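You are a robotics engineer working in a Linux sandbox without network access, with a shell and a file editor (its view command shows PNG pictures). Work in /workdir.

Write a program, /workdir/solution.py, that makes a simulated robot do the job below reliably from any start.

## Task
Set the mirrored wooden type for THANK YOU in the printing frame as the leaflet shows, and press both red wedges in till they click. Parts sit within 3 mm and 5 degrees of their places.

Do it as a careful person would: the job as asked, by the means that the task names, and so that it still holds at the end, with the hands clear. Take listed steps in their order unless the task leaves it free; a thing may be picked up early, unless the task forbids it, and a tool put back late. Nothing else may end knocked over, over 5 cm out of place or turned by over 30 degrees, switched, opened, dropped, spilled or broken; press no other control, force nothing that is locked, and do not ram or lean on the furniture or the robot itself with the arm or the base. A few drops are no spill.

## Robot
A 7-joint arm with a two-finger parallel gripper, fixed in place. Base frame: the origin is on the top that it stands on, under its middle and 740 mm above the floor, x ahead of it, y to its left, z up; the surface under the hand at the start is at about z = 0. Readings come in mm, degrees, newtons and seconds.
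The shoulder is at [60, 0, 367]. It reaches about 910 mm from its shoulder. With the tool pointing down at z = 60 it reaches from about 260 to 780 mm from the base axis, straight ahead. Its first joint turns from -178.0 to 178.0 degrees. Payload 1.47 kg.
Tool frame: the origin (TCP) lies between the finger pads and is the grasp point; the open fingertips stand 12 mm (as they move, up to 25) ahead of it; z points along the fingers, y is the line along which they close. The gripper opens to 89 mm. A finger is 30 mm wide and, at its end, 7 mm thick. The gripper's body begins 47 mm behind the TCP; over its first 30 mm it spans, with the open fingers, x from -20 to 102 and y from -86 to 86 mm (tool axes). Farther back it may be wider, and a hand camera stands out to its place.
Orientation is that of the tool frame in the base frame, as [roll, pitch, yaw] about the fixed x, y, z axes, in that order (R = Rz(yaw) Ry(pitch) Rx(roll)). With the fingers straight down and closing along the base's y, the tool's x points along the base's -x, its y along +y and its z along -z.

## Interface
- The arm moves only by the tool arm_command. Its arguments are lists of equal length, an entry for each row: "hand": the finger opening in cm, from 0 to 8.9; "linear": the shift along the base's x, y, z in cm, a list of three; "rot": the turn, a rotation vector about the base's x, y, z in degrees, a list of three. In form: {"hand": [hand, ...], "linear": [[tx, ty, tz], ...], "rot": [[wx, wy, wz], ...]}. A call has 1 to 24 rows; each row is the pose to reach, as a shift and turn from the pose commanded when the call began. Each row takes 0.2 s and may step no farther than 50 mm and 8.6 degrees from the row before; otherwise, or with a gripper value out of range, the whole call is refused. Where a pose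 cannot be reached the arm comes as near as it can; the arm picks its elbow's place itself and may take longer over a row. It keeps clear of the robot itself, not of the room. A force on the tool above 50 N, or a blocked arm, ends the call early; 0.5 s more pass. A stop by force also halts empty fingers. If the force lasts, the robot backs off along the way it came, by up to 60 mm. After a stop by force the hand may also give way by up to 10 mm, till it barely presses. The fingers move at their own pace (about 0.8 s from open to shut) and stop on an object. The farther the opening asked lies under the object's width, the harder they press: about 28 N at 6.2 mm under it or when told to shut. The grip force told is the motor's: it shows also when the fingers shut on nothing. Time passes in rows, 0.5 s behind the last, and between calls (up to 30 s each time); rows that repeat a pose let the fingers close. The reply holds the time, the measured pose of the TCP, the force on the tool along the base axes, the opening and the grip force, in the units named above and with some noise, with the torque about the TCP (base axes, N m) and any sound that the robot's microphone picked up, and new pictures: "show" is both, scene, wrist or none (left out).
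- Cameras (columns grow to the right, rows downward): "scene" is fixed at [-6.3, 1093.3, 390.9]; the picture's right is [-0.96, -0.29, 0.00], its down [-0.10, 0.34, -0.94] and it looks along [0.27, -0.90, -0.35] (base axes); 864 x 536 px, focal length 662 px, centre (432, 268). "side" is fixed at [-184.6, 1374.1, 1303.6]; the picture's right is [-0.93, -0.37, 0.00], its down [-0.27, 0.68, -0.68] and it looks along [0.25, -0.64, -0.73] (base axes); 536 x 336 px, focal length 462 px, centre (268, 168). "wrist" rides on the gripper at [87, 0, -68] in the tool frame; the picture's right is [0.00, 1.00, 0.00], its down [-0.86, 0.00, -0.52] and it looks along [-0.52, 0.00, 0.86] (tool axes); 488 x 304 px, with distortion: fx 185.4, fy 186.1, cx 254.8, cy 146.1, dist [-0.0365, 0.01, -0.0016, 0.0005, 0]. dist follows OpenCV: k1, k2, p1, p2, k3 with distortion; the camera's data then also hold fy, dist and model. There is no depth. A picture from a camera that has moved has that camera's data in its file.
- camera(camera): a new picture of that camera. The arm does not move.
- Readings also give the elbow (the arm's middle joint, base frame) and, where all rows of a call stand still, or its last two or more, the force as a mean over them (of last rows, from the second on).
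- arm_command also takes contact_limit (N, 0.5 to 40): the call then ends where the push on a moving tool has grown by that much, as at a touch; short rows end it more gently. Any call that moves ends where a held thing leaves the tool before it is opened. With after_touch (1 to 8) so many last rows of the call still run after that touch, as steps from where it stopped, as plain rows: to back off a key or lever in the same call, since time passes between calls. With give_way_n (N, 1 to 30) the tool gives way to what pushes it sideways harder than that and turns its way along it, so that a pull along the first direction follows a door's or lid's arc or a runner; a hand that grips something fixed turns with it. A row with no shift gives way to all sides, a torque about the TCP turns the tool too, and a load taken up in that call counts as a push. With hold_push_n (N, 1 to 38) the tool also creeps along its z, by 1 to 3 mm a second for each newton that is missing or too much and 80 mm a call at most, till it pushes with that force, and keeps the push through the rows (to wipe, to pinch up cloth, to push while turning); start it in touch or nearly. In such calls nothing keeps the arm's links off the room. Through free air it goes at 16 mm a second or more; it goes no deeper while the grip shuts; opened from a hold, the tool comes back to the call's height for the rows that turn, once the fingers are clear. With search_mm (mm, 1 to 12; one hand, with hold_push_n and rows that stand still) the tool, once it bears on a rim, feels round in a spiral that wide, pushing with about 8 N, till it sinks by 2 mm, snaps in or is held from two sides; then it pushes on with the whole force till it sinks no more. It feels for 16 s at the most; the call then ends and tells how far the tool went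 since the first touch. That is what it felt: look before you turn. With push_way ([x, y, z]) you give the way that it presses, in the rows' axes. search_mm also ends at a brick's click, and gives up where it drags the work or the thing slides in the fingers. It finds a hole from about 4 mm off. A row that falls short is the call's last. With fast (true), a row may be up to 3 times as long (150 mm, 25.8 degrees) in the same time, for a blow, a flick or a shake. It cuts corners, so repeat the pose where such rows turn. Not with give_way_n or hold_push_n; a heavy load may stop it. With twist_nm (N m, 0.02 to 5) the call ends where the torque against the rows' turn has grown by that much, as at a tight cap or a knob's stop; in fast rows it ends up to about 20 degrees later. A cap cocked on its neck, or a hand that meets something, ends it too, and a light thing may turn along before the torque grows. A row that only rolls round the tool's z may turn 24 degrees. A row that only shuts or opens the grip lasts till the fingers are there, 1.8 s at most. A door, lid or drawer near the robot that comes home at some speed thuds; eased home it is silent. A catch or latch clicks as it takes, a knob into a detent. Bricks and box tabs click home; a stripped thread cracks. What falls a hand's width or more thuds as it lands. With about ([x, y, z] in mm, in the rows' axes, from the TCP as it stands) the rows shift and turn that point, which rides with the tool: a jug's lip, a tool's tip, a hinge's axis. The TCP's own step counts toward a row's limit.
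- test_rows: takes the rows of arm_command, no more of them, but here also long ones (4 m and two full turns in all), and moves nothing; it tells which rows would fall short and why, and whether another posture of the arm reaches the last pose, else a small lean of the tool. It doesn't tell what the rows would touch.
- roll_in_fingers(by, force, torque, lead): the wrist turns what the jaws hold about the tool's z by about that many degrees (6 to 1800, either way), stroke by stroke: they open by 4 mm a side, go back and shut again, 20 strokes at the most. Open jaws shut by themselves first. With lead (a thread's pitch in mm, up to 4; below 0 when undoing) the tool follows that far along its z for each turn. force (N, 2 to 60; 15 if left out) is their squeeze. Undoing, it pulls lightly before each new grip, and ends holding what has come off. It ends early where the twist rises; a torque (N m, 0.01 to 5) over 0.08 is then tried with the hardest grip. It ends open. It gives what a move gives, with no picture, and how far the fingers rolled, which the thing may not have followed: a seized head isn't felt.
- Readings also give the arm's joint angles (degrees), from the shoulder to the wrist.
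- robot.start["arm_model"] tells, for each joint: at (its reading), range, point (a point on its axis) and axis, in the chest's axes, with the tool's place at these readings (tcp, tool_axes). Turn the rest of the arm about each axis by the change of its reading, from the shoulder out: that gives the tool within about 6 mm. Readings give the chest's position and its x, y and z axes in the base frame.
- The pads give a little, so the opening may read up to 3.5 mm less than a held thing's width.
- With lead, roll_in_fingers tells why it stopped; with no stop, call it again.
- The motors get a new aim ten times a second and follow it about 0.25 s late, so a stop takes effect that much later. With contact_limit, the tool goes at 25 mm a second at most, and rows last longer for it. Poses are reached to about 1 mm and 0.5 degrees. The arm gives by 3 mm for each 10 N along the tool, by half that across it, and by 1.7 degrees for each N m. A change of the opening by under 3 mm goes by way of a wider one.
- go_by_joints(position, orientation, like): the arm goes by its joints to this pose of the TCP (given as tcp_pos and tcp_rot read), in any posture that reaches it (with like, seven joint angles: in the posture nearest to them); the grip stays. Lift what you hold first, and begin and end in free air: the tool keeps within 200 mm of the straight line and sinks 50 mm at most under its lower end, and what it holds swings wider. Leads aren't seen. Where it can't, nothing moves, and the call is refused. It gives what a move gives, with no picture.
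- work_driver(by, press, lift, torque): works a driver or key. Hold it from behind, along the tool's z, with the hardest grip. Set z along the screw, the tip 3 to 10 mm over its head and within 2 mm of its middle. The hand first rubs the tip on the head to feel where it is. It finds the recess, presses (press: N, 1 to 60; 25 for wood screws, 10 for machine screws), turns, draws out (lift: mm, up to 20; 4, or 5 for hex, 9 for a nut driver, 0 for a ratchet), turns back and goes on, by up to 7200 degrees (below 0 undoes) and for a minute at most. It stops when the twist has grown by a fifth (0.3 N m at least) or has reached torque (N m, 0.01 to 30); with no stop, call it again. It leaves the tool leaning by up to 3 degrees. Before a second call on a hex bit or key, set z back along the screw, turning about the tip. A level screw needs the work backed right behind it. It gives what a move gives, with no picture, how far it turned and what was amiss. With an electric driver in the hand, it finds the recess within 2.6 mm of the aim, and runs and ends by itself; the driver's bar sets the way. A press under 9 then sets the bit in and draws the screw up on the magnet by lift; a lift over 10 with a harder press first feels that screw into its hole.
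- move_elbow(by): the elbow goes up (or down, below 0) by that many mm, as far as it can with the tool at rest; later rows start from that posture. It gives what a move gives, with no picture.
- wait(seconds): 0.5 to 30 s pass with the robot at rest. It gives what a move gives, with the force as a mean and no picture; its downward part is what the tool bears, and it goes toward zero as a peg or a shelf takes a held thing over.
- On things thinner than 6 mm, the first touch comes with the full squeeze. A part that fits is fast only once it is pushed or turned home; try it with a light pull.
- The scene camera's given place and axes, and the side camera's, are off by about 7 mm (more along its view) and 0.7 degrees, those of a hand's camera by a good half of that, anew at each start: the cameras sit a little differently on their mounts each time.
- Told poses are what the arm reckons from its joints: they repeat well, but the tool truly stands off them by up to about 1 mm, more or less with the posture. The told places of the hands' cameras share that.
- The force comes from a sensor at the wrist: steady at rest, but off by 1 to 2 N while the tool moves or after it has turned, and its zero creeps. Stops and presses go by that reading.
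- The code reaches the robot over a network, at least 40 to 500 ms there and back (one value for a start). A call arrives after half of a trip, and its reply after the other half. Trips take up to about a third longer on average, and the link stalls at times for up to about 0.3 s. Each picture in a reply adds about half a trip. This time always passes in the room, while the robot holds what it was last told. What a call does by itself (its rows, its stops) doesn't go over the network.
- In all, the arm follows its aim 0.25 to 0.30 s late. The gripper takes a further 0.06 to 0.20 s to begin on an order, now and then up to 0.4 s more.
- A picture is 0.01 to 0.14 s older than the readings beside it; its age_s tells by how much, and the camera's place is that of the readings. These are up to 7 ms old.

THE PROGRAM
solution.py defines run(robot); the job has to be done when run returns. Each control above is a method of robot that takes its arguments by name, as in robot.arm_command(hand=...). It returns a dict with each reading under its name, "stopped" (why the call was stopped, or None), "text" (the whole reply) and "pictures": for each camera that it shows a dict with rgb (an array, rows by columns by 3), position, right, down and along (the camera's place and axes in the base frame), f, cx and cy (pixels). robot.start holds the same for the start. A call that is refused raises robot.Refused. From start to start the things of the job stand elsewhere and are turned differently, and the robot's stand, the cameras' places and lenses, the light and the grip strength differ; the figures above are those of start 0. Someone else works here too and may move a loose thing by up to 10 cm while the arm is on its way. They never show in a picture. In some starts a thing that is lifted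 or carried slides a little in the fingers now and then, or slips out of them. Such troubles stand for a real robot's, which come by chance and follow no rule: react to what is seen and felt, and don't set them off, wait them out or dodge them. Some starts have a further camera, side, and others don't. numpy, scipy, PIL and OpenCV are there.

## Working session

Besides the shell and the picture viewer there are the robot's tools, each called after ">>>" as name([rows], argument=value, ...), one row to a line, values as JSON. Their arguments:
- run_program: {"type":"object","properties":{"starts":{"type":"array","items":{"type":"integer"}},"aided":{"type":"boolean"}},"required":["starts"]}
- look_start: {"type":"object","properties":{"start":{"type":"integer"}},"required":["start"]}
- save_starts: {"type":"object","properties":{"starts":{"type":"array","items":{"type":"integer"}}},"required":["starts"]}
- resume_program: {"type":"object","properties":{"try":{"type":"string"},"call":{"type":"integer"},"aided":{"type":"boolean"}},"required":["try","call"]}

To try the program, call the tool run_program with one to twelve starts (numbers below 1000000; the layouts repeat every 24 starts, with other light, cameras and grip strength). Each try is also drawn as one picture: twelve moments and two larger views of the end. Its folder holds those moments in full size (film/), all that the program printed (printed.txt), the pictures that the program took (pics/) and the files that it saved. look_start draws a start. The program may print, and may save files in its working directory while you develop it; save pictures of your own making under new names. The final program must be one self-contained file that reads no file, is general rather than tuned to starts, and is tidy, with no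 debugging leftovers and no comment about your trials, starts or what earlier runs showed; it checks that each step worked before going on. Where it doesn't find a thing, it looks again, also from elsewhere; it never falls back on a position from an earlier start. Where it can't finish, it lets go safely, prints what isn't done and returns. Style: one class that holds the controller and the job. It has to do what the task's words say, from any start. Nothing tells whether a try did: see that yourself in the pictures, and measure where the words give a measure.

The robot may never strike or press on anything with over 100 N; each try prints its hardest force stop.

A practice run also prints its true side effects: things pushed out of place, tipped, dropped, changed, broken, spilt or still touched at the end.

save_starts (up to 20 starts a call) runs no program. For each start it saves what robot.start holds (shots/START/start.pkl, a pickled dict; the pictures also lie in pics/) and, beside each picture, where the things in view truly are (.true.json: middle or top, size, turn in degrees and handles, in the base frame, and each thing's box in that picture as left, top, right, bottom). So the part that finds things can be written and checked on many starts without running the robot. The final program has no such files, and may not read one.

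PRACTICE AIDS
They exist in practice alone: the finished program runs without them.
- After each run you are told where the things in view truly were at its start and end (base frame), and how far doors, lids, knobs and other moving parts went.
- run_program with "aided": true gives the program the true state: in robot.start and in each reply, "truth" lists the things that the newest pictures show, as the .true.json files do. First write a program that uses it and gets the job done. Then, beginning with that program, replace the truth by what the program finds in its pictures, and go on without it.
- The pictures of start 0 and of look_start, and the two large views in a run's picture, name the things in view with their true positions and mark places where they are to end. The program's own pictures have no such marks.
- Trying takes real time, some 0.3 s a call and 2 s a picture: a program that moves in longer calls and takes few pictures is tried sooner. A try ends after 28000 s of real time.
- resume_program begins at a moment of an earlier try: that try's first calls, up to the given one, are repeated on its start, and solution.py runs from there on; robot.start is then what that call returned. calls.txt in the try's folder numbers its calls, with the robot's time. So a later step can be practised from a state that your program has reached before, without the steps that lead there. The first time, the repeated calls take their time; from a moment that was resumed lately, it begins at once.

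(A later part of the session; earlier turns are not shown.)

```bash
cd /workdir && ls && wc -l src/*.py && cat src/head.py src/job.py
```

```text
__pycache__
base.py
build.sh
cal0.py
e1.py
e2.py
ex.py
geo.py
gl.py
lay.py
lg.sh
mont.py
old_explore.py
pics
probe.py
runs
shots
solution.py
src
src_010
src_012
start0
sub.py
t1.py
t10.py
t11.py
t12.py
t13.py
t2.py
t3.py
t4.py
t5.py
t6.py
t7.py
t8.py
t9.py
tex.py
tplan.py
tv.py
v
   40 src/debug.py
  260 src/head.py
  473 src/job.py
   96 src/move.py
  239 src/plan.py
  473 src/see.py
    4 src/tail.py
 1585 total
"""Sets the mirrored type for THANK YOU in the printing frame and locks both rows.

Lengths are in mm, angles in degrees, and poses are 4 x 4 matrices in the robot's base frame.
A piece's own axes start in the middle of its foot: z is up and y points to the top of its
letter. The frame's x runs along the rows, away from the red bar, and its y to the top row.
"""
from contextlib import suppress
from functools import lru_cache
from itertools import islice, product

import cv2
import numpy as np
from numpy.linalg import inv, norm
from scipy.optimize import least_squares
from scipy.spatial.transform import Rotation

# The leaflet's rows, each from the closed end of the frame on. D is the diamond block.
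ROWS = ((33.5, "THANK"), (-33.5, "YOUD"))
WEDGE = "wedge"

# The frame and its pieces.
FRAME_X, FRAME_Y, WALL_TOP, FLOOR, ROW_END = 104.7, 68.0, 18.0, 8.0, 90.6
FRAME_BOX = ((-FRAME_X, -FRAME_Y, 0.0), (FRAME_X, FRAME_Y, WALL_TOP))
RED_BAR = (FRAME_BOX[0], (-ROW_END, FRAME_Y, WALL_TOP))
FRAME_PARTS = [RED_BAR, ((ROW_END, -FRAME_Y, 0.0), FRAME_BOX[1]), (FRAME_BOX[0], (FRAME_X, FRAME_Y, FLOOR)),
               *(((-FRAME_X, near, 0.0), (FRAME_X, far, WALL_TOP))
                 for near, far in ((-FRAME_Y, -54), (-13, 13), (54, FRAME_Y)))]
SIZE = {kind: np.array([width, 40.0, 23.0]) for kind, width in
        dict(T=30, H=33, A=34, N=35, K=32, Y=34, O=36, U=31, D=64, E=29, L=28).items()}
SIZE[WEDGE] = np.array([16.0, 39.0, 21.0])
SHOULDER_Z = 21.0  # the wooden face on which a letter stands
WEDGE_PROFILE = [(-4.5, 0), (4.5, 0), (8, 11.5), (8, 21), (-8, 21), (-8, 11.5)]
SYMMETRIC = ("H", "N", "O", "D", WEDGE)

# Outlines of the raised faces as seen from above: counterclockwise, holes clockwise.
GLYPHS = {
    "T": [[(-3.25, -17.5), (3.25, -17.5), (3.25, 11), (12.5, 11), (12.5, 17.5), (-12.5, 17.5),
           (-12.5, 11), (-3.25, 11)]],
    "H": [[(-14, -17.5), (-7.5, -17.5), (-7.5, -3.25), (7.5, -3.25), (7.5, -17.5), (14, -17.5),
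           (14, 17.5), (7.5, 17.5), (7.5, 3.25), (-7.5, 3.25), (-7.5, 17.5), (-14, 17.5)]],
    "A": [[(-14.5, -17.5), (-8.6, -17.5), (-5.9, -10), (5.9, -10), (8.6, -17.5), (14.5, -17.5),
           (14.5, -15), (3.7, 17.5), (-3.7, 17.5), (-14.5, -15)],
          [(-3.6, -3.5), (0, 6.5), (3.6, -3.5)]],
    "N": [[(-15, -17.5), (-8.9, -17.5), (8.5, 4.6), (8.5, -17.5), (15, -17.5), (15, 17.5),
           (8.9, 17.5), (-8.5, -4.6), (-8.5, 17.5), (-15, 17.5)]],
    "K": [[(13.5, 17.5), (7, 17.5), (7, 4.6), (-6.6, 17.5), (-13.5, 17.5), (-13.5, 15.2), (2.3, 0),
           (-13.5, -15.2), (-13.5, -17.5), (-6.6, -17.5), (7, -4.6), (7, -17.5), (13.5, -17.5)]],
    "Y": [[(-3.25, -17.5), (3.25, -17.5), (3.25, -1.3), (14.5, 14.3), (14.5, 17.5), (8.8, 17.5),
           (0, 5.3), (-8.8, 17.5), (-14.5, 17.5), (-14.5, 14.3), (-3.25, -1.3)]],
    "O": [[(-8.5, -17.5), (8.5, -17.5), (15.5, -10.5), (15.5, 10.5), (8.5, 17.5), (-8.5, 17.5),
           (-15.5, 10.5), (-15.5, -10.5)],
          [(-6, -11), (-9, -8), (-9, 8), (-6, 11), (6, 11), (9, 8), (9, -8), (6, -11)]],
    "U": [[(-13, 17.5), (-13, -11), (-6.8, -17.5), (6.8, -17.5), (13, -11), (13, 17.5), (6.5, 17.5),
           (6.5, -8.5), (4, -11), (-4, -11), (-6.5, -8.5), (-6.5, 17.5)]],
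    "D": [[(12, 0), (0, 17), (-12, 0), (0, -17)], [(28, 0), (21, 10), (14, 0), (21, -10)],
          [(-14, 0), (-21, 10), (-28, 0), (-21, -10)]],
    "E": [[(-12, -17.5), (12, -17.5), (12, 17.5), (-12, 17.5), (-12, 11), (5.5, 11), (5.5, 3.25),
           (-8.3, 3.25), (-8.3, -3.25), (5.5, -3.25), (5.5, -11), (-12, -11)]],
    "L": [[(-11.5, -17.5), (11.5, -17.5), (11.5, 17.5), (5, 17.5), (5, -11), (-11.5, -11)]],
}

# The leaflet's stand, from the middle of the sheet's lower edge. Behind it comes the wall.
SHEET_HALF, SHEET_LENGTH, SHEET_LEAN = 210.0, 300.0, 28.0
SHEET_BOX = ((-SHEET_HALF - 8, -8, 0), (SHEET_HALF + 8, 150, SHEET_LENGTH + 15))
WALL_BOX = ((-2000, 180, 0), (2000, 2000, 2000))
CLOSE = 270.0        # a piece seen from nearer than this is known well enough to be grasped
WORK_RADIUS = 560.0  # how far from the frame pieces are looked for

# What the table shows of the frame and of the sheet: colour, x from and to, y from and to, weight.
FRAME_STENCIL = [("red", -106, -89, -64, 64, 1.5), ("forme", -84, 100, -62, 62, 1.0),
                 ("cloth", -100, 100, 80, 100, 0.4), ("cloth", -100, 100, -100, -80, 0.4),
                 ("cloth", 117, 137, -64, 64, 0.4), ("cloth", -137, -117, -64, 64, 0.4)]
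SHEET_STENCIL = [("paper", -205, 205, 0, 20, 1.5), ("cloth", -205, 205, -20, 0, 1.5),
                 ("cloth", -270, -212, -15, 10, 0.6), ("cloth", 212, 270, -15, 10, 0.6)]
CLOTH_RGB = np.array([135.0, 156.0, 130.0])
CELL = 4.0
MAP_X, MAP_Y = np.arange(-400, 1100, CELL), np.arange(-1000, 1100, CELL)

# The robot: boxes are (low corner, high corner).
SHOULDER = np.array([60.0, 0.0, 367.0])
PLATE = ((-135, -132, 62), (136, 217, 101))
COLUMN = ((0, -60, 101), (120, 60, 420))
HAND_BOXES = [((-22, -50, -70), (28, 50, -47)), ((-36, -52, -150), (38, 52, -70)),
              ((-57, -20, -118), (-30, 20, -70)), ((74, -14, -100), (112, 14, -60)),
              ((38, -8, -135), (80, 8, -85)), ((-42, -42, -290), (42, 42, -150))]
CAMERA_AT, CAMERA_AXIS = np.array([87.0, 0.0, -68.0]), np.array([-0.52, 0.0, 0.86])
WRIST_BACK, WRIST_ASIDE, ARM_LENGTH, TWIST_LIMIT = 246.6, 76.0, 642.0, 165.0
OPENINGS, TIP_LEADS = (0, 20, 34, 40, 46, 55, 65, 89), (24.4, 25.4, 24.8, 24.2, 23.5, 22, 20.2, 12.3)
WIDE_OPEN = 88.0
TIP_HEIGHT = 12.0  # of the fingertips over a held piece's foot: they stay above the frame's walls
LIFT = 45.0        # of a carried piece's foot over the table
HOVER = 55.0       # of the hand over a grasp, while it looks
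# Ways for the hand, lowest first: its least height, and its least and greatest distance from the base.
ROUTES = ((0, 320, 680), (0, 240, 560), (100, 320, 680), (100, 240, 560), (170, 320, 560), (340, 320, 560))


def pose(position=(0, 0, 0), turn=(0, 0, 0)):
    """The pose with this position and rotation vector."""
    matrix = np.eye(4)
    matrix[:3, :3] = cv2.Rodrigues(np.radians(np.array(turn, float)))[0]
    matrix[:3, 3] = position
    return matrix


def flat(x, y, z=0.0, yaw=0.0):
    """An upright pose."""
    return pose((x, y, z), (0, 0, yaw))


def downward(x, y, z, yaw):
    """A tool pose with the fingers straight down and the camera on the side that yaw names."""
    return flat(x, y, z, yaw) @ np.diag([1.0, -1.0, -1.0, 1.0])


def apply(matrix, points):
    return np.asarray(points, float) @ matrix[:3, :3].T + matrix[:3, 3]


def turn_of(matrix):
    return Rotation.from_matrix(matrix[:3, :3]).as_rotvec(degrees=True)


def raised(matrix, height):
    return pose((0, 0, height)) @ matrix


def backed(tool, distance):
    """A tool pose moved upward, square to the line along which the fingers close."""
    way = (0, 0, 1) - tool[:3, 1] * tool[2, 1]
    return pose(distance * way / norm(way)) @ tool


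def apart(first, second):
    """The distance and the angle between two poses."""
    return norm(first[:3, 3] - second[:3, 3]), norm(turn_of(inv(first) @ second))


def yaw_of(matrix):
    return np.degrees(np.arctan2(matrix[1, 0] - matrix[0, 1], matrix[0, 0] + matrix[1, 1]))


def tilt_of(matrix):
    return np.degrees(np.arccos(np.clip(matrix[2, 2], -1, 1)))


def wrap(angle, period=360.0):
    return (angle + period / 2) % period - period / 2


def corners(box):
    return np.array(list(product(*zip(*box))), float)


def skin(box, spacing):
    """Points spread over the surface of a box."""
    axes = [np.linspace(a, b, int(np.ceil((b - a) / spacing)) + 1) for a, b in zip(*box)]
    points = np.stack(np.meshgrid(*axes), -1).reshape(-1, 3)
    return points[(np.isclose(points, box[0]) | np.isclose(points, box[1])).any(1)]


def box_of(kind):
    x, y, z = SIZE[kind]
    return (-x / 2, -y / 2, 0.0), (x / 2, y / 2, z)


def box_distance(points, where, box):
    """Signed distance of points from a box that stands at the pose where."""
    low, high = np.asarray(box, float)
    out = np.abs(apply(inv(where), points) - (low + high) / 2) - (high - low) / 2
    return norm(np.maximum(out, 0), axis=-1) + np.minimum(out.max(-1), 0)


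def solid_of(kind):
    if kind == WEDGE:
        return np.array([(x, y, z) for x, z in WEDGE_PROFILE for y in (-19.5, 19.5)], float)
    return corners(box_of(kind))


@lru_cache(maxsize=None)
def surface_of(kind):
    """The middles of small cells on a piece's faces, from the piece's centre, and their normals."""
    cells = []
    for axis, sign in product(range(3), (1, -1)):
        ticks = [[sign / 2] if other == axis else (np.arange(count) + 0.5) / count - 0.5
                 for other, count in enumerate(np.round(SIZE[kind] / 3.5))]
        cells += [(SIZE[kind] * cell, sign * np.eye(3)[axis]) for cell in product(*ticks)]
    points, normals = np.moveaxis(np.array(cells), 1, 0)
    middle = SIZE[kind][2] / 2
    if kind == WEDGE:
        half, height = np.transpose(WEDGE_PROFILE[1:4])
        points[:, 0] *= np.interp(points[:, 2] + middle, height, half / half[-1])
    else:
        points[:, 2] = np.minimum(points[:, 2], SHOULDER_Z + normals[:, 2] - middle)
    return points, normals


def centre_of(piece):
    return apply(piece.pose, (0, 0, SIZE[piece.kind][2] / 2))


def polar(point):
    """Distance and bearing of a point from the arm's first axis."""
    x, y = np.subtract(point[:2], SHOULDER[:2])
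    return np.hypot(x, y), np.degrees(np.arctan2(y, x))


def from_polar(radius, bearing, z):
    return apply(flat(*SHOULDER[:2], 0, bearing), (radius, 0, z))


def twist_of(tool):
    """The last joint's angle for a tool pose, with the elbow upright."""
    return wrap(polar(tool[:3, 3])[1] - yaw_of(tool @ downward(0, 0, 0, 0)))


def in_reach(tool):
    wrist = apply(tool, (0, 0, -WRIST_BACK))
    inward = SHOULDER - wrist
    inward -= tool[:3, 2] * (inward @ tool[:3, 2])
    span = norm(wrist + WRIST_ASIDE * inward / norm(inward) - SHOULDER)
    return span < ARM_LENGTH and abs(twist_of(tool)) < TWIST_LIMIT


def tip_lead(opening):
    return np.interp(opening, OPENINGS, TIP_LEADS)


def setting_hold(kind, side):
    """The tool's pose on a piece that is being set: across its length, and clear of the piece before it."""
    width, length, _ = SIZE[kind]
    return downward(min(0, width / 2 - 18), 0, TIP_HEIGHT + tip_lead(length), side)


def finger_boxes(opening):
    """Fingertip, finger and linkage of both sides, in the tool's frame."""
    inner, tip = opening / 2, tip_lead(opening)
    one = [((-15, inner, tip - 16), (15, inner + 7.5, tip)),
           ((-15, inner, tip - 45), (15, inner + 13, tip - 16)),
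           ((-18, inner + 3, tip - 62), (18, inner + 24, tip - 42)),
           ((-18, inner + 15, -90), (18, 55 + 0.35 * opening, tip - 58))]
    return one + [((a[0], -b[1], a[2]), (b[0], -a[1], b[2])) for a, b in one]


@lru_cache(maxsize=None)
def hand_skin(opening):
    return np.concatenate([skin(box, 8) for box in finger_boxes(opening)[::4]]
                          + [skin(box, 18) for box in finger_boxes(opening) + HAND_BOXES])


class Record:
    """A few named values."""

    def __init__(self, **values):
        self.__dict__.update(values)


class Setback(Exception):
    """A step did not work."""


class Typesetter:
    """Finds the frame and the pieces, and sets them in the leaflet's order."""

    def __init__(self, robot):
        self.robot = robot
        self.shapes, self.templates = self.make_shapes(), self.make_templates()
        self.mount, self.tint = np.eye(4), CLOTH_RGB
        self.frame = self.sheet = self.wall = self.held = None
        self.astray = None  # the kind of the piece in work, from its pick until it is set or found again
        self.slots = self.make_slots()
        self.loose, self.leads, self.searched, self.views = [], [], [], []
        self.heard, self.knocks, self.stuck = "", 0, False
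        self.note(robot.start)
        self.aim, self.opening = self.tool, min(self.width, WIDE_OPEN)

    # ------------------------------------------------------------------ the job

    @staticmethod
    def make_slots():
        """The places in the frame, in the order of the work."""
        letters, wedges = [], []
        for y, kinds in ROWS:
            edge = ROW_END
            for kind in kinds:
                letters.append((kind, edge - SIZE[kind][0] / 2, y))
                edge -= SIZE[kind][0]
            wedges.append((WEDGE, (edge - ROW_END) / 2, y))
        return [Record(kind=kind, x=x, y=y, short=0, filled=False) for kind, x, y in letters + wedges]

    def seat(self, slot):
        """Where a slot's piece is to stand for now: short of its place, if the next one is to push it home."""
        return self.frame @ flat(slot.x - slot.short, slot.y, FLOOR)

    def run(self):
        letters, wedges = self.slots[:-2], self.slots[-2:]
        try:
            self.survey()
            for again in (False, True, True):
                for slot in letters:
                    if not slot.filled:
                        self.astray = slot.kind if again else None
                        self.fill(slot)
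                if self.check_forme(letters):
                    break
            else:
                raise Setback("the rows are not as the leaflet shows")
            for slot in wedges:
                self.fill(slot)
            if not self.check_forme(self.slots):
                raise Setback("a piece has left its place")
            print("THANK YOU is set and both wedges have clicked.")
        except (Setback, self.robot.Refused) as trouble:
            missing = ", ".join(slot.kind for slot in self.slots if not slot.filled)
            print(f"Not done: {trouble}. Still to set: {missing or 'nothing'}.")
        self.withdraw()

    def fill(self, slot):
        """Brings a piece into its slot, by way of the table where it has to be taken up anew."""
        troubles, slot.short = [], self.shortfall(slot)
        for _ in range(16):
            try:
                if self.astray:
                    self.recover()
                plan = self.fetch(slot)
                if plan.put is None:
                    return self.insert(slot)
                self.put_down(plan.put)
            except Setback as trouble:
                print(f"{slot.kind}: {trouble}.")
                troubles.append(str(trouble))
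                if self.knocks > 2 or troubles.count(str(trouble)) > 4:
                    break
        raise Setback(f"{slot.kind} could not be set")

    def fetch(self, slot):
        """Looks at the piece for a slot from just above it, and picks it up."""
< truncated lines 387-514 >
...f.aim[2, 3], 0)))
        if self.stuck:
            self.straighten_arm()
        if self.held is not None:
            self.put_aside()
        self.searched = []
        self.leads.append(apply(self.tool, (0, 0, 20)))
        self.take_stock(self.look())

    def check_slot(self, slot, view):
        """Whether a slot holds its piece; if this picture leaves a doubt, others are taken."""
        for twist in (None, -70, 70):
            if twist is not None:
                view = self.look_at(self.seat(slot)[:3, 3], 180, twist)
            if view is not None and self.follow_frame(view, (slot.kind, self.seat(slot))):
                if self.sits_right(view, slot):
                    return True
        return False

    def check_forme(self, slots):
        """Looks at the pieces in these slots once more; tells whether all sit right."""
        view = self.look_at(self.frame[:3, 3], 200)
        for slot in slots:
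            slot.filled = self.check_slot(slot, view)
        return all(slot.filled for slot in slots)

    def withdraw(self):
        """Lets go of what is held, on the table, and takes the hand away."""
        try:
            if self.held is not None:
                self.recover()
            self.move(raised(self.aim, max(200 - self.aim[2, 3], 0)))
        except (Setback, self.robot.Refused) as trouble:
            print(f"The hand could not be taken away: {trouble}.")

    # ------------------------------------------------------------------ knowing where things are

    def survey(self):
        """Finds the frame and the leaflet, and looks at the frame from all sides."""
        views = [self.read_picture(picture, name == "wrist")
                 for name, picture in self.robot.start["pictures"].items()]
        x, y, _ = self.tool[:3, 3]
        for twist in (90, 0, -90, -150, 150, 0):
            sheet, sheet_score = self.find_on_table(views, SHEET_STENCIL, 0)
            frame, score = self.find_on_table(views, FRAME_STENCIL, 15)
            debug('survey', frame[:2, 3], yaw_of(frame), score, sheet[:2, 3], yaw_of(sheet), sheet_score)
            if score > 0.33 and sheet_score > 0.4:
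                self.place_furniture(frame, sheet)
                if self.calibrate(views):
                    return
            self.move(raised(self.aim, max(380 - self.aim[2, 3], 0)))
            self.move(downward(x, y, 380, polar((x, y))[1] - twist))
            views.append(self.look())
        raise Setback("the printing frame and its leaflet were not found")

    def place_furniture(self, frame, sheet):
        self.frame, self.sheet = frame, sheet
        self.wall = flat(*sheet[:3, 3], yaw_of(sheet) + np.clip(wrap(yaw_of(frame) - yaw_of(sheet)), -8, 8))

    def calibrate(self, views):
        """Measures how the hand camera sits on its mount, then the frame and the pieces round it."""
        first, side = len(self.views), np.sign(twist_of(self.aim)) or 1
        stations = [(130, 330, 30), (50, 230, -30), (-40, 320, -30), (-120, 250, 30),
                    (-80, 300, 150), (0, 300, 100), (0, 300, -100), (80, 300, -150)]
        for count, (twist, distance, along) in enumerate(stations, 1):
            self.look_at(apply(self.frame, (along, 0, 0)), distance, side * twist)
            if count >= 4 and self.fit_mount(self.views[first:]) >= 6:
                break
        close = self.views[first:]
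        views += close
        self.fit_mount(close)
        for view in views:
            view.hidden = self.hand_mask(view)
        frame, _ = self.find_on_table(close, FRAME_STENCIL, 15, self.frame)
        frame, share = self.fit(close, "frame", frame, (20, 20, 0, 0, 0, 3), (12, 6, 3, 1.5))
        debug('calibrated', frame[:2, 3], yaw_of(frame), share, self.mount[:3, 3], turn_of(self.mount))
        if share < 0.5:
            return False
        sheet, _ = self.find_on_table(views, SHEET_STENCIL, 0, self.sheet)
        sheet, share = self.fit(close, "sheet", sheet, (15, 15, 0, 0, 0, 3), (12, 6, 3, 1.5))
        debug('sheet', sheet[:2, 3], yaw_of(sheet), share)
        self.place_furniture(frame, sheet)
        for view in views:
            self.take_stock(view)
        return True

    def locate(self, kind):
        """The best known loose piece of a kind; looks round for it if none is known."""
        around = [apply(self.frame @ flat(0, 0, 0, yaw), (320, 0, 0)) for yaw in range(0, 360, 36)]
        around = [self.frame[:3, 3]] + [point for point in around if self.in_work_area(point)]
        doubtful = [centre_of(piece) for piece in self.loose if piece.range >= CLOSE]
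        asked = False
        for _ in range(40):
            known = [piece for piece in self.loose if piece.kind == kind]
            if known and self.astray != WEDGE:
                return max(known, key=lambda piece: piece.examined + piece.match
                           - apart(piece.pose, self.tool)[0] / 2000)
            if not self.leads and not asked:
                asked = True
                self.take_stock(self.look("scene"))
            points = self.leads or doubtful or around
            if not points:
                break
            point = points.pop(np.argmin([2 * norm(point - self.tool[:3, 3]) + norm(point - self.frame[:3, 3])
                                          for point in points]))
            debug('search', kind, point, len(self.leads), len(doubtful), len(around))
            view = self.look_at(point, 320 if points is around else 220)
            self.searched.append(point)
            if view is not None:
                self.take_stock(view)
                for stray in self.strays(view, kind == WEDGE):
                    if self.astray and not self.has_found(kind) and norm(stray[:2] - point[:2]) < 60:
                        self.examine(kind, stray)
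        self.astray = kind
        raise Setback("the piece was not found")

    def has_found(self, kind):
        return kind != WEDGE and any(piece.kind == kind and piece.range < CLOSE for piece in self.loose)

    def examine(self, kind, point):
        """Looks at an unknown thing from four sides, to see if it is this piece and how it lies."""
        views = []
        for twist in np.array([135, 45, -45, -135]) * (np.sign(twist_of(self.aim)) or 1):
            view = self.look_at(point, 240, twist, np.array([-0.7, 0.0, 0.7]))
            if view is not None:
                views.append(view)
                self.take_stock(view)
                if self.has_found(kind):
                    return
        if len(views) > 1:
            where, quality = self.find_pose(kind, views, point)
            debug('examined', kind, point, 'views', len(self.views), len(views), '->', apply(where, (0, 0, SIZE[kind][2] / 2)), 'up', where[2, :3] * 100, 'yaw', yaw_of(where), 'q', quality, keep(self, kind, views, point))
            if quality > 0.45:
                if tilt_of(where) < 7 and abs(where[2, 3]) < 3:
                    where = flat(*where[:2, 3], 0, yaw_of(where))
                self.loose.append(Record(kind=kind, pose=where, match=quality, range=0.0, examined=True))
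                self.astray = None

    def forget(self, piece):
        self.loose.remove(piece)
        self.leads.append(centre_of(piece))
        if piece.examined:
            self.astray = piece.kind

    def in_work_area(self, point):
        return (norm(point - self.frame[:3, 3]) < WORK_RADIUS and polar(point)[0] < 920
                and all(box_distance(point + (0, 0, 70), where, box) > 0 for where, box in
                        ((np.eye(4), PLATE), (self.sheet_face(), SHEET_BOX), (self.wall, WALL_BOX))))

    def look(self, camera="wrist"):
        reply = self.robot.camera(camera=camera)
        view = self.read_picture(reply["pictures"][camera], camera == "wrist")
        if view.on_hand:
            self.views.append(view)
        return view

    def look_at(self, point, distance, twist=None, sight=CAMERA_AXIS):
        """A picture of a place on the table, with about this twist of the wrist; None if there is no way."""
        self.straighten_arm()
        twist = twist_of(self.aim) if twist is None else twist
        twists = sorted(range(-150, 151, 30), key=lambda other: abs(other - twist))
        for lean, further, turn in product((0, 30), (0, 80), [twist] + twists):
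            tool = flat(0, 0, 0, polar(point)[1]) @ pose(turn=(0, -lean, 0)) @ downward(0, 0, 0, -turn)
            tool[:3, 3] = (*point[:2], 0) - apply(tool, CAMERA_AT + (distance + further) * sight)
            if polar(tool[:3, 3])[0] > 230 and in_reach(tool) and self.clearance(tool, WIDE_OPEN) > 15:
                self.travel(tool, WIDE_OPEN)
                return self.look()
        return None

    def set_pieces(self):
        return [(slot.kind, self.seat(slot)) for slot in self.slots if slot.filled]

    def loose_pieces(self):
        return [(piece.kind, piece.pose) for piece in self.loose]

    def take_stock(self, view):
        """Brings the loose pieces, and the leads to unknown ones, up to date with a picture."""
        if view.on_hand:
            for piece in [piece for piece in self.loose if self.is_gone(view, piece)]:
                self.forget(piece)
            ignore = (self.off_table_mask(view) | self.without(view, self.set_pieces()).hidden
                      | self.cover(view, [apply(self.frame, corners(FRAME_BOX))], 1))
            # One picture doesn't tell whether a wedge that has been handled still stands upright.
            wedges = self.find_wedges(view, ignore) if self.astray != WEDGE else []
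            for piece in self.find_letters(view, ignore) + wedges:
                piece.range, piece.examined = apart(piece.pose, self.camera(view))[0], False
                rivals = [old for old in self.loose if norm(centre_of(old) - centre_of(piece)) < 22]
                if self.in_work_area(centre_of(piece)) and all(
                        piece.range < max(old.range, CLOSE) and not old.examined for old in rivals):
                    self.loose = [old for old in self.loose if old not in rivals] + [piece]
                    piece.view = view  # debug(
        leads = self.leads + [point for point in self.strays(view, False) + self.strays(view, True)
                              if all(norm(point[:2] - old[:2]) > 40 for old in self.searched)]
        known, self.leads = [centre_of(piece) for piece in self.loose], []
        for point in reversed(leads):
            if all(norm(point[:2] - other[:2]) > 25 for other in known + self.leads):
                self.leads.append(point)
        debug('  stock', ' '.join(f'{p.kind[0]}({p.pose[0,3]:.0f},{p.pose[1,3]:.0f},{p.match:.2f})' for p in self.loose if getattr(p, 'view', 0) is view), len(self.loose), 'leads', [tuple(int(a) for a in p[:2]) for p in self.leads])

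    def known_mask(self, view, red):
        """The pixels of the known things that are red, or else of those that are wooden."""
        solids = [apply(where, solid_of(kind)) for kind, where in self.set_pieces() + self.loose_pieces()
                  if (kind == WEDGE) == red]
        return self.cover(view, solids + [apply(self.frame, corners(RED_BAR))] * red, 2)

    def strays(self, view, red):
        """Places where a picture shows something red, or else wooden, that is not known."""
        frame = self.cover(view, [apply(self.frame, corners(FRAME_BOX))], 1 if view.on_hand else 12)
        ignore = self.off_table_mask(view) | self.known_mask(view, red) | frame * (not view.on_hand)
        beside = ~(ignore | frame | self.known_mask(view, not red))
        found = []
        for point, patch in self.blobs(view, view.colour["red" if red else "wood"] & ~ignore, 12):
            ring = cv2.dilate(patch.astype(np.uint8), np.ones((15, 15), np.uint8)).astype(bool) & ~patch & beside
            if self.in_work_area(point) and (
                    (patch & frame).any() or (view.colour["cloth"] & ring).sum() > 0.5 * ring.sum()):
                found.append(point)
        return found

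    def share_of(self, view, colour, points):
        return self.sample(view.colour[colour], self.project(view, points)[None]).mean()

    def is_gone(self, view, piece):
        core = 0.6 * surface_of(piece.kind)[0] @ piece.pose[:3, :3].T + centre_of(piece)
        return self.share_of(view, "cloth", core) > 0.65

    def follow_frame(self, view, *others):
        """Measures the frame anew, past its pieces and these others; tells whether it has stayed."""
        bare = self.without(view, self.set_pieces() + self.loose_pieces() + list(others))
        frame, share = self.fit([bare], "frame", self.frame, (2, 2, 0.7, 0, 0, 1))
        debug('  frame', (inv(self.frame) @ frame)[:3, 3], yaw_of(inv(self.frame) @ frame), share)
        if share > 0.5:
            self.frame = flat(*frame[:2, 3], 0, yaw_of(frame))
            return True
        self.move(raised(self.aim, max(220 - self.aim[2, 3], 0)))
        views = [self.look(), self.look("scene")]
        frame, _ = self.find_on_table(views, FRAME_STENCIL, 15)
        frame, share = self.fit(views[:1], "frame", frame, (20, 20, 0, 0, 0, 3), (12, 6, 3, 1.5))
        if share < 0.5:
            raise Setback("the frame is not where it was")
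        self.frame = frame
        return False

    def follow_grip(self, view):
        """Measures how the held piece sits between the fingers."""
        kind, expected = self.held.kind, view.tool @ self.held.grip
        best, best_share = None, 0.0
        slides = product((0, -4, 4), (0, -4, -8, 4), (0, -10, 10, -20, 20))
        for x, z, pitch in sorted(slides, key=lambda slide: norm(slide * np.array([1, 1, 0.4]))):
            guess = expected @ pose((x, 0, z + TIP_HEIGHT), (0, pitch, 0)) @ pose((0, 0, -TIP_HEIGHT))
            where, share = self.fit([view], kind, guess, (3, 1, 3, 0, 6, 1), (3, 2, 1.5))
            if share > best_share + 0.03 and apart(where, guess)[0] < 5:
                best, best_share = where, share
            if best_share > 0.72:
                break
        if best is not None: debug('  grip', (inv(expected) @ best)[:3, 3], turn_of(inv(expected) @ best), best_share, (x, z, pitch))
        if best_share < 0.4:
            raise Setback("the piece has slid in the fingers")
        self.held.grip = inv(view.tool) @ best

    def sits_right(self, view, slot):
        seat = self.seat(slot)
        if slot.kind == WEDGE:
            top = apply(seat, skin(box_of(WEDGE), 6) * (0.7, 0.7, 0) + (0, 0, SIZE[WEDGE][2]))
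            debug('  sits', slot.kind, self.share_of(view, "red", top))
            return self.share_of(view, "red", top) > 0.7
        where, _ = self.fit([view], slot.kind, seat, (3, 3, 0, 0, 0, 4), (4, 2, 1.5))
        distance, angle = apart(seat, where)
        debug('  sits', slot.kind, (inv(seat) @ where)[:2, 3], angle, self.likeness(view, slot.kind, where))
        return self.likeness(view, slot.kind, where) > 0.75 and distance < 3 + slot.short / 10 and angle < 4
```

```bash
cd /workdir && cat src/plan.py src/move.py
```

```text
    # ------------------------------------------------------------------ planning

    def things_on_table(self, but=None):
        """Poses and boxes of the frame's parts and of the pieces, but for one."""
        pieces = self.set_pieces() + [(piece.kind, piece.pose) for piece in self.loose if piece is not but]
        return [(self.frame, box) for box in FRAME_PARTS] + [(where, box_of(kind)) for kind, where in pieces]

    def obstacles(self, but=None):
        """Poses and boxes of all that the hand must keep clear of."""
        things = [(np.eye(4), np.array(PLATE) + [[-4], [4]]), (np.eye(4), COLUMN)]
        if self.frame is not None:
            things += [(self.sheet_face(), SHEET_BOX), (self.wall, WALL_BOX)] + self.things_on_table(but)
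        return things

    def clearance(self, tool, opening, load=None, but=None):
        """How near the hand, with any load, comes to anything: 20 at the most."""
        points = hand_skin(round(opening))
        if load is not None:
            points = np.concatenate([points, apply(load.grip, skin(box_of(load.kind), 10))])
        points = apply(tool, points)
        room, low, high = min(20.0, points[:, 2].min()), points.min(0) - 20, points.max(0) + 20
        for where, box in self.obstacles(but):
            bounds = apply(where, corners(box))
            if (bounds.max(0) > low).all() and (bounds.min(0) < high).all():
                near = points[points[:, 2] < bounds[:, 2].max() + 20]
                room = box_distance(near, where, box).min(initial=room)
        return room

    def best_opening(self, pick, width):
        """The opening that leaves the fingers the most room round a piece, and that room."""
        openings = [min(width + extra, WIDE_OPEN) for extra in (16, 10, 26)]
        rooms = [min(self.clearance(backed(pick, up), opening) for up in (0, 15, HOVER)) for opening in openings]
        best = np.argmax(np.minimum(rooms, 6))
        return openings[best], rooms[best]

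    def shortfall(self, slot):
        """How far before its place a piece has to be let go, for the hand to keep off the robot's stand."""
        behind = [other.kind for other in self.slots if other.y == slot.y and other.x < slot.x]
        for short in range(0, int(sum(SIZE[kind][0] for kind in behind[1:])) - 5, 5):
            tools = [self.frame @ flat(slot.x - short, slot.y, FLOOR) @ setting_hold(slot.kind, side)
                     for side in (180, 0)]
            if any(box_distance(apply(tool, hand_skin(50)), np.eye(4), PLATE).min() > 7 for tool in tools):
                return short
        return 0

    def setting_grasps(self, piece, where, slot):
        """Upright grasps across the length of a piece at this pose, with which it can go straight into its slot."""
        length, plans = SIZE[piece.kind][1], []
        flips = (0, 180) if piece.kind in SYMMETRIC else (0,)
        for flip, side in product(flips if tilt_of(where) < 5 else (), (180, 0)):
            hold = setting_hold(piece.kind, side)
            pick, put = where @ flat(0, 0, 0, flip) @ hold, self.seat(slot) @ hold
            if in_reach(pick) and in_reach(put) and self.clearance(raised(put, 20), length, but=piece) > 3:
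                opening, room = self.best_opening(pick, length)
                turning = abs(twist_of(pick) - twist_of(self.aim)) + abs(twist_of(put) - twist_of(pick))
                strain = max(abs(twist_of(pick)), abs(twist_of(put)), 130) - 130
                if room > 1.2 and self.clearance(pick, length, but=piece) > 0.8:
                    plans.append(Record(piece=piece, pick=pick, grip=inv(hold), opening=opening, width=length,
                                        put=None, easy=room > 5 and abs(twist_of(pick)) < 135,
                                        cost=turning / 100 + strain / 10 + (side == 0) - min(room, 6)))
        return sorted(plans, key=lambda plan: plan.cost)

    def plan_setting(self, piece, slot):
        plans = self.setting_grasps(piece, piece.pose, slot)
        return next((plan for plan in plans if self.arm_reaches(plan.pick, plan.opening)), None)

    def plan_staging(self, piece, slot):
        """A grasp and a free spot from which the piece is easier to take: upright if that can be done."""
        spots, (x, y, z) = self.free_spots(centre_of(piece)), np.eye(3)
        for ups in [(z,)] + [(x, -x, y, -y), (-z,)] * int(tilt_of(piece.pose) > 20):
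            plans = islice(self.any_grasps(piece, ups), 60)
            for plan in islice((plan for plan in plans if self.arm_reaches(plan.pick, plan.opening)), 5):
                plan.put = self.plan_put(plan, spots, slot)
                if plan.put is not None:
                    return plan
        return None

    def any_grasps(self, piece, ups):
        """Grasps of a piece as it lies that let it be stood with one of these of its axes up."""
        def effort(option):
            axis, _, lean, skew, tip = option
            return abs(lean) + skew ** 2 / 10 + 2.5 * abs(tip) + 30 * (piece.kind == WEDGE and axis == 0)

        centre = centre_of(piece)
        options = product(range(3), (1, -1), range(-35, 61, 5), range(-30, 31, 15), (0, 15, -15))
        for axis, sign, lean, skew, tip in sorted(options, key=effort):
            across = sign * piece.pose[:3, axis]
            if abs(across[2]) > 0.75:
                continue
            side = np.cross(across, (0, 0, -1)) / np.hypot(*across[:2])
            square = pose(centre)
            square[:3, :3] = np.stack([side, across, np.cross(side, across)], 1)
            square = square @ pose(turn=(0, lean, 0)) @ pose((0, 0, -tip_lead(SIZE[piece.kind][axis])))
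            amiss = flat(*centre, skew) @ pose(turn=tip * side) @ pose(-centre)
            for up in ups:
                if self.leans_to_stand(piece.kind, inv(square) @ piece.pose, up) and in_reach(amiss @ square):
                    plan = self.fit_fingers(piece, square, amiss, axis, up)
                    if plan is not None:
                        yield plan

    @staticmethod
    def leans_to_stand(kind, grip, up):
        """The tool's lean at which a held piece stands with this axis up, and its lean for letting go.

        A piece may be let go on an edge from which it is sure to settle. None if the hand can't lean so far.
        """
        x, y, z = grip[:3, :3] @ up
        lean, settling = np.degrees(np.arctan2(x, -z)), 22 if up[2] and kind != WEDGE else 8
        eased = lean - np.clip(lean - np.clip(lean, -20, 45), -settling, settling)
        return (lean, eased) if abs(y) < 0.3 and -31 < eased < 53 else None

    def fit_fingers(self, piece, square, amiss, axis, up):
        """Shifts a grasp until the fingers have room, both now and when the piece is stood down."""
        width, height = SIZE[piece.kind][axis], SIZE[piece.kind][2]
        if self.clearance(backed(amiss @ square, 14), width + 10, but=piece) < -4:
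            return None
        points, normals = surface_of(piece.kind)
        face = points[normals[:, axis] > 0] + (0, 0, height / 2)
        for lift, aside in sorted(product((0, 3, 6, 10, 14), (0, 5, -5, 11, -11)), key=norm):
            tool = backed(square, lift) @ pose((aside, 0, 0))
            pick, grip = amiss @ tool, inv(tool) @ piece.pose
            x, _, z = apply(grip, face).T
            put = self.standing(piece.kind, grip, np.zeros(3), 0, self.leans_to_stand(piece.kind, grip, up)[1])
            if (((np.abs(x) < 15) & (z < tip_lead(width))).mean() > 0.25
                    and apply(put, hand_skin(round(width)))[:, 2].min() > 3.5
                    and self.clearance(pick, width, but=piece) > 1.5 and in_reach(pick)):
                opening, room = self.best_opening(pick, width)
                if room > 2:
                    return Record(piece=piece, pick=pick, grip=grip, opening=opening, width=width, up=up)
        return None

    @staticmethod
    def standing(kind, grip, point, twist, lean):
        """The tool pose, with this twist and lean, at which a held piece touches the table at a point."""
        tool = downward(0, 0, 0, polar(point)[1] - twist) @ pose(turn=(0, lean, 0))
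        solid = apply(tool @ grip, solid_of(kind))
        return pose(point - np.r_[solid.mean(0)[:2], solid[:, 2].min()]) @ tool

    def plan_put(self, plan, spots, slot=None):
        """A tool pose that stands a grasped piece on a spot; with a slot, one that helps on the way there."""
        kind, before, refusals = plan.piece.kind, twist_of(plan.pick), 0
        lean, eased = self.leans_to_stand(kind, plan.grip, plan.up) or (0, 0)
        twists = sorted(range(-150, 151, 15), key=lambda twist: abs(twist - before) + abs(twist * eased) / 25)
        for point, twist in product(spots, twists):
            put = self.standing(kind, plan.grip, point, twist, eased)
            stood = self.standing(kind, plan.grip, point, twist, lean) @ plan.grip
            if (in_reach(put) and self.clearance(put, min(plan.width + 16, WIDE_OPEN), but=plan.piece) > 3
                    and (slot is None or self.is_handy(plan.piece, stood, slot))):
                if self.arm_reaches(put, plan.width):
                    return put
                refusals += 1
                if refusals > 8:
                    break
        return None

    def is_handy(self, piece, where, slot):
        """Whether a piece at this pose can be set, or else be rolled toward or away from the base."""
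        if tilt_of(where) < 45:
            return any(plan.easy for plan in self.setting_grasps(piece, where, slot))
        x, y, _ = apply(where, (0, 0, SIZE[piece.kind][2] / 2))
        radius, bearing = polar((x, y))
        outward = (flat(0, 0, 0, -bearing) @ where)[0, 2 if tilt_of(where) < 135 else 0]
        return abs(outward) > 0.94 and 400 < radius < 570 and all(
            self.clearance(downward(x, y, 45, bearing) @ pose(turn=(0, lean, 0)), 60) > 5 for lean in (-25, 50))

    def free_spots(self, near):
        """Points on the bare table, first those that are near and not across the frame."""
        def way(point):
            over_frame = box_distance(np.linspace(near, point, 12) * (1, 1, 0), self.frame, FRAME_BOX) < 1
            return norm(point - near) + 0.3 * norm(point - self.frame[:3, 3]) + 30 * over_frame.sum()

        bearing = polar(self.frame[:3, 3])[1]
        points = [from_polar(radius, bearing + np.degrees(aside / radius), 0)
                  for radius in range(330, 671, 42) for aside in range(-420, 421, 42)]
        return list(islice(filter(self.is_bare, sorted(points, key=way)), 25))

    def is_bare(self, point):
        """Whether there is room for a piece and the fingers here, as the pictures last showed it."""
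        if not self.in_work_area(point) or any(
                box_distance(point + (0, 0, 10), where, box) < 55 for where, box in self.obstacles()):
            return False
        x, y = np.meshgrid(*[np.linspace(-38, 38, 8)] * 2)
        patch, bare = point + np.stack([x, y, 0 * x], -1), np.zeros(x.shape, bool)
        for view in self.views:
            pixels = self.project(view, patch)
            shown = self.sample(view.hidden, pixels, 1.0) < 0.5
            bare[shown] = self.sample(view.colour["cloth"], pixels)[shown] > 0.5
        return bare.mean() > 0.95

    @staticmethod
    def swing(start, goal, step):
        """Tool poses from start to goal that go round the base and keep the wrist off its stop."""
        (r0, b0), (r1, b1) = polar(start[:3, 3]), polar(goal[:3, 3])
        turn = (b1 - twist_of(goal)) - (b0 - twist_of(start))
        if apart(start, goal)[1] < 10:
            turn = wrap(turn)
        lean = turn_of(flat(0, 0, 0, -turn) @ goal @ inv(start))
        length = norm([r1 - r0, max(r0, r1) * np.radians(b1 - b0), goal[2, 3] - start[2, 3]])
        count = int(np.ceil(max(length / step, (abs(turn) + norm(lean)) / 7.5, 1)))
        path = []
        for share in np.arange(1, count + 1) / count:
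            tool = flat(0, 0, 0, turn * share) @ pose(turn=lean * share) @ start
            tool[:3, 3] = from_polar(*(np.array([r0, b0, start[2, 3]]) * (1 - share)
                                       + np.array([r1, b1, goal[2, 3]]) * share))
            path.append(tool)
        return path

    def route(self, goal, opening):
        """The lowest way to a tool pose that touches nothing, or None. On longer ways the tool is upright."""
        def room(tool):
            return self.clearance(tool, opening, self.held)

        def upright(tool, height, nearest, farthest):
            radius, bearing = polar(tool[:3, 3])
            point = from_polar(np.clip(radius, nearest, farthest), bearing, max(tool[2, 3], height))
            return downward(*point, bearing - twist_of(tool))

        needed = min(8, room(self.aim) - 1, room(goal) - 1)
        distance, angle = apart(self.aim, goal)
        ways = [[]] if distance < 80 and angle < 30 else []
        ways += [[upright(self.aim, *limits), upright(goal, *limits)] for limits in ROUTES]
        for way in ways:
            stops = [self.aim, *way, goal]
            path = [tool for a, b in zip(stops, stops[1:]) if max(apart(a, b)) > 1e-3
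                    for tool in self.swing(a, b, 30 if self.held else 45)] or [goal]
            if all(room(tool) >= needed for tool in path):
                return path
        return None

    def arm_reaches(self, tool, opening):
        """Asks the robot whether it can follow the way to a tool pose."""
        path = self.route(backed(tool, HOVER), opening)
        if path is None:
            return False
        path = path[::-1][::len(path) // 20 + 1][::-1] + [tool]
        text = self.robot.test_rows(**self.rows(path, opening))["text"]
        if "every row" not in text: debug('  test', tool[:3, 3], twist_of(tool), text[:200])
        return "fall short" not in text

    # ------------------------------------------------------------------ moving

    def note(self, reply):
        """Takes over the readings of a reply."""
        self.tool = pose(reply["tcp_pos"])
        self.tool[:3, :3] = Rotation.from_euler("xyz", reply["tcp_rot"], degrees=True).as_matrix()
        self.width, self.joints = reply["gripper_width"], reply["joint angles"]
        self.force = np.array(reply["force"])
        self.heard += str(reply.get("heard", ""))
        self.reply = reply

    def rows(self, path, opening):
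        turns = [np.zeros(3)]
        for tool in path:
            short = turn_of(tool @ inv(self.aim))
            long = short * (1 - 360 / max(norm(short), 1e-6))
            turns.append(long if norm(long - turns[-1]) < norm(short - turns[-1]) else short)
        return dict(hand=[float(opening) / 10] * len(path), rot=np.array(turns[1:]).tolist(),
                    linear=[((tool[:3, 3] - self.aim[:3, 3]) / 10).tolist() for tool in path])

    def follow(self, path, **options):
        """Sends the arm along tool poses; tells whether a touch stopped it."""
        for first in range(0, len(path), 22):
            part, before = path[first:first + 22], self.aim
            reply = self.robot.arm_command(**self.rows(part, self.opening), **options)
            self.note(reply)
            stopped = reply["stopped"] or ("out of reach" if "out of reach" in reply["text"] else "")
            touched = "as much as was asked" in stopped
            self.aim = part[-1]
            if touched:
                way = self.aim[:3, 3] - before[:3, 3]
                self.aim = pose(way * ((self.tool[:3, 3] - self.aim[:3, 3]) @ way) / (way @ way)) @ self.aim
            elif stopped:
                self.aim = self.tool
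            if stopped and not touched or 'heard' in reply: debug('  !!', reply['text'].replace('\n', '; '))
            if self.held is not None and (self.width < self.held.width - 5 or "left the tool" in stopped):
                self.held = None
                self.leads.append((before[:3, 3] + 2 * self.tool[:3, 3]) / 3)
                raise Setback("the piece slipped out of the fingers")
            if stopped and not touched:
                self.stuck = "reach" in stopped
                self.knocks += not self.stuck and "left the tool" not in stopped
                raise Setback(f"the arm was stopped ({stopped})")
            if touched:
                return True
        return False

    def move(self, goal, opening=None):
        """Goes straight to a tool pose, through free air."""
        self.glide(self.swing(self.aim, goal, 25), opening)

    def travel(self, goal, opening=None):
        """Goes to a tool pose round whatever is in the way."""
        path = self.route(goal, self.width if opening is None else opening)
        if path is None:
            raise Setback("there is no free way for the hand")
        self.glide(path, opening)

    def glide(self, path, opening):
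        if opening is not None:
            self.opening = opening
        self.follow(path + path[-1:])
        # In free air the readings tell how far the reckoned aim has drifted from the robot's own.
        error = inv(self.aim) @ self.tool
        self.aim = self.aim @ pose(0.3 * error[:3, 3], 0.3 * turn_of(error))

    def feel(self, goal, limit, step):
        """Goes to a tool pose in short steps; tells whether a touch stopped it."""
        return self.follow(self.swing(self.aim, goal, step), contact_limit=limit)

    def set_fingers(self, opening):
        self.opening = max(opening, 0)
        self.follow([self.aim] * 2)

    def straighten_arm(self):
        """Brings the elbow upright, high over the table, if the arm is stuck or has strayed from that posture."""
        upper_arm, forearm, wrist = self.joints[2::2]
        strayed = max(abs(upper_arm), abs(forearm), abs(wrist - twist_of(self.tool)), abs(wrist) - 130) > 40
        if not (self.stuck or strayed and tilt_of(self.tool) > 168):
            return
        debug('straighten', self.joints)
        radius, bearing = polar(self.frame[:3, 3])
        twist = np.clip(twist_of(self.aim), -140, 140)
        above = downward(*from_polar(np.clip(radius, 380, 520), bearing, 370), bearing - twist)
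        with suppress(Setback):
            self.travel(above)
        with suppress(Setback):
            self.travel(raised(self.aim, max(300 - self.aim[2, 3], 0)))
        if self.tool[2, 3] < 150:
            raise Setback("the hand cannot be lifted")
        with suppress(self.robot.Refused):
            self.note(self.robot.go_by_joints(position=above[:3, 3].tolist(),
                                              orientation=[180.0, 0.0, float(wrap(bearing - twist))],
                                              like=[float(bearing), 0, 0, 120, 0, 60, float(twist)]))
        self.aim, self.stuck = self.tool, False
        debug('   ->', self.joints)
```

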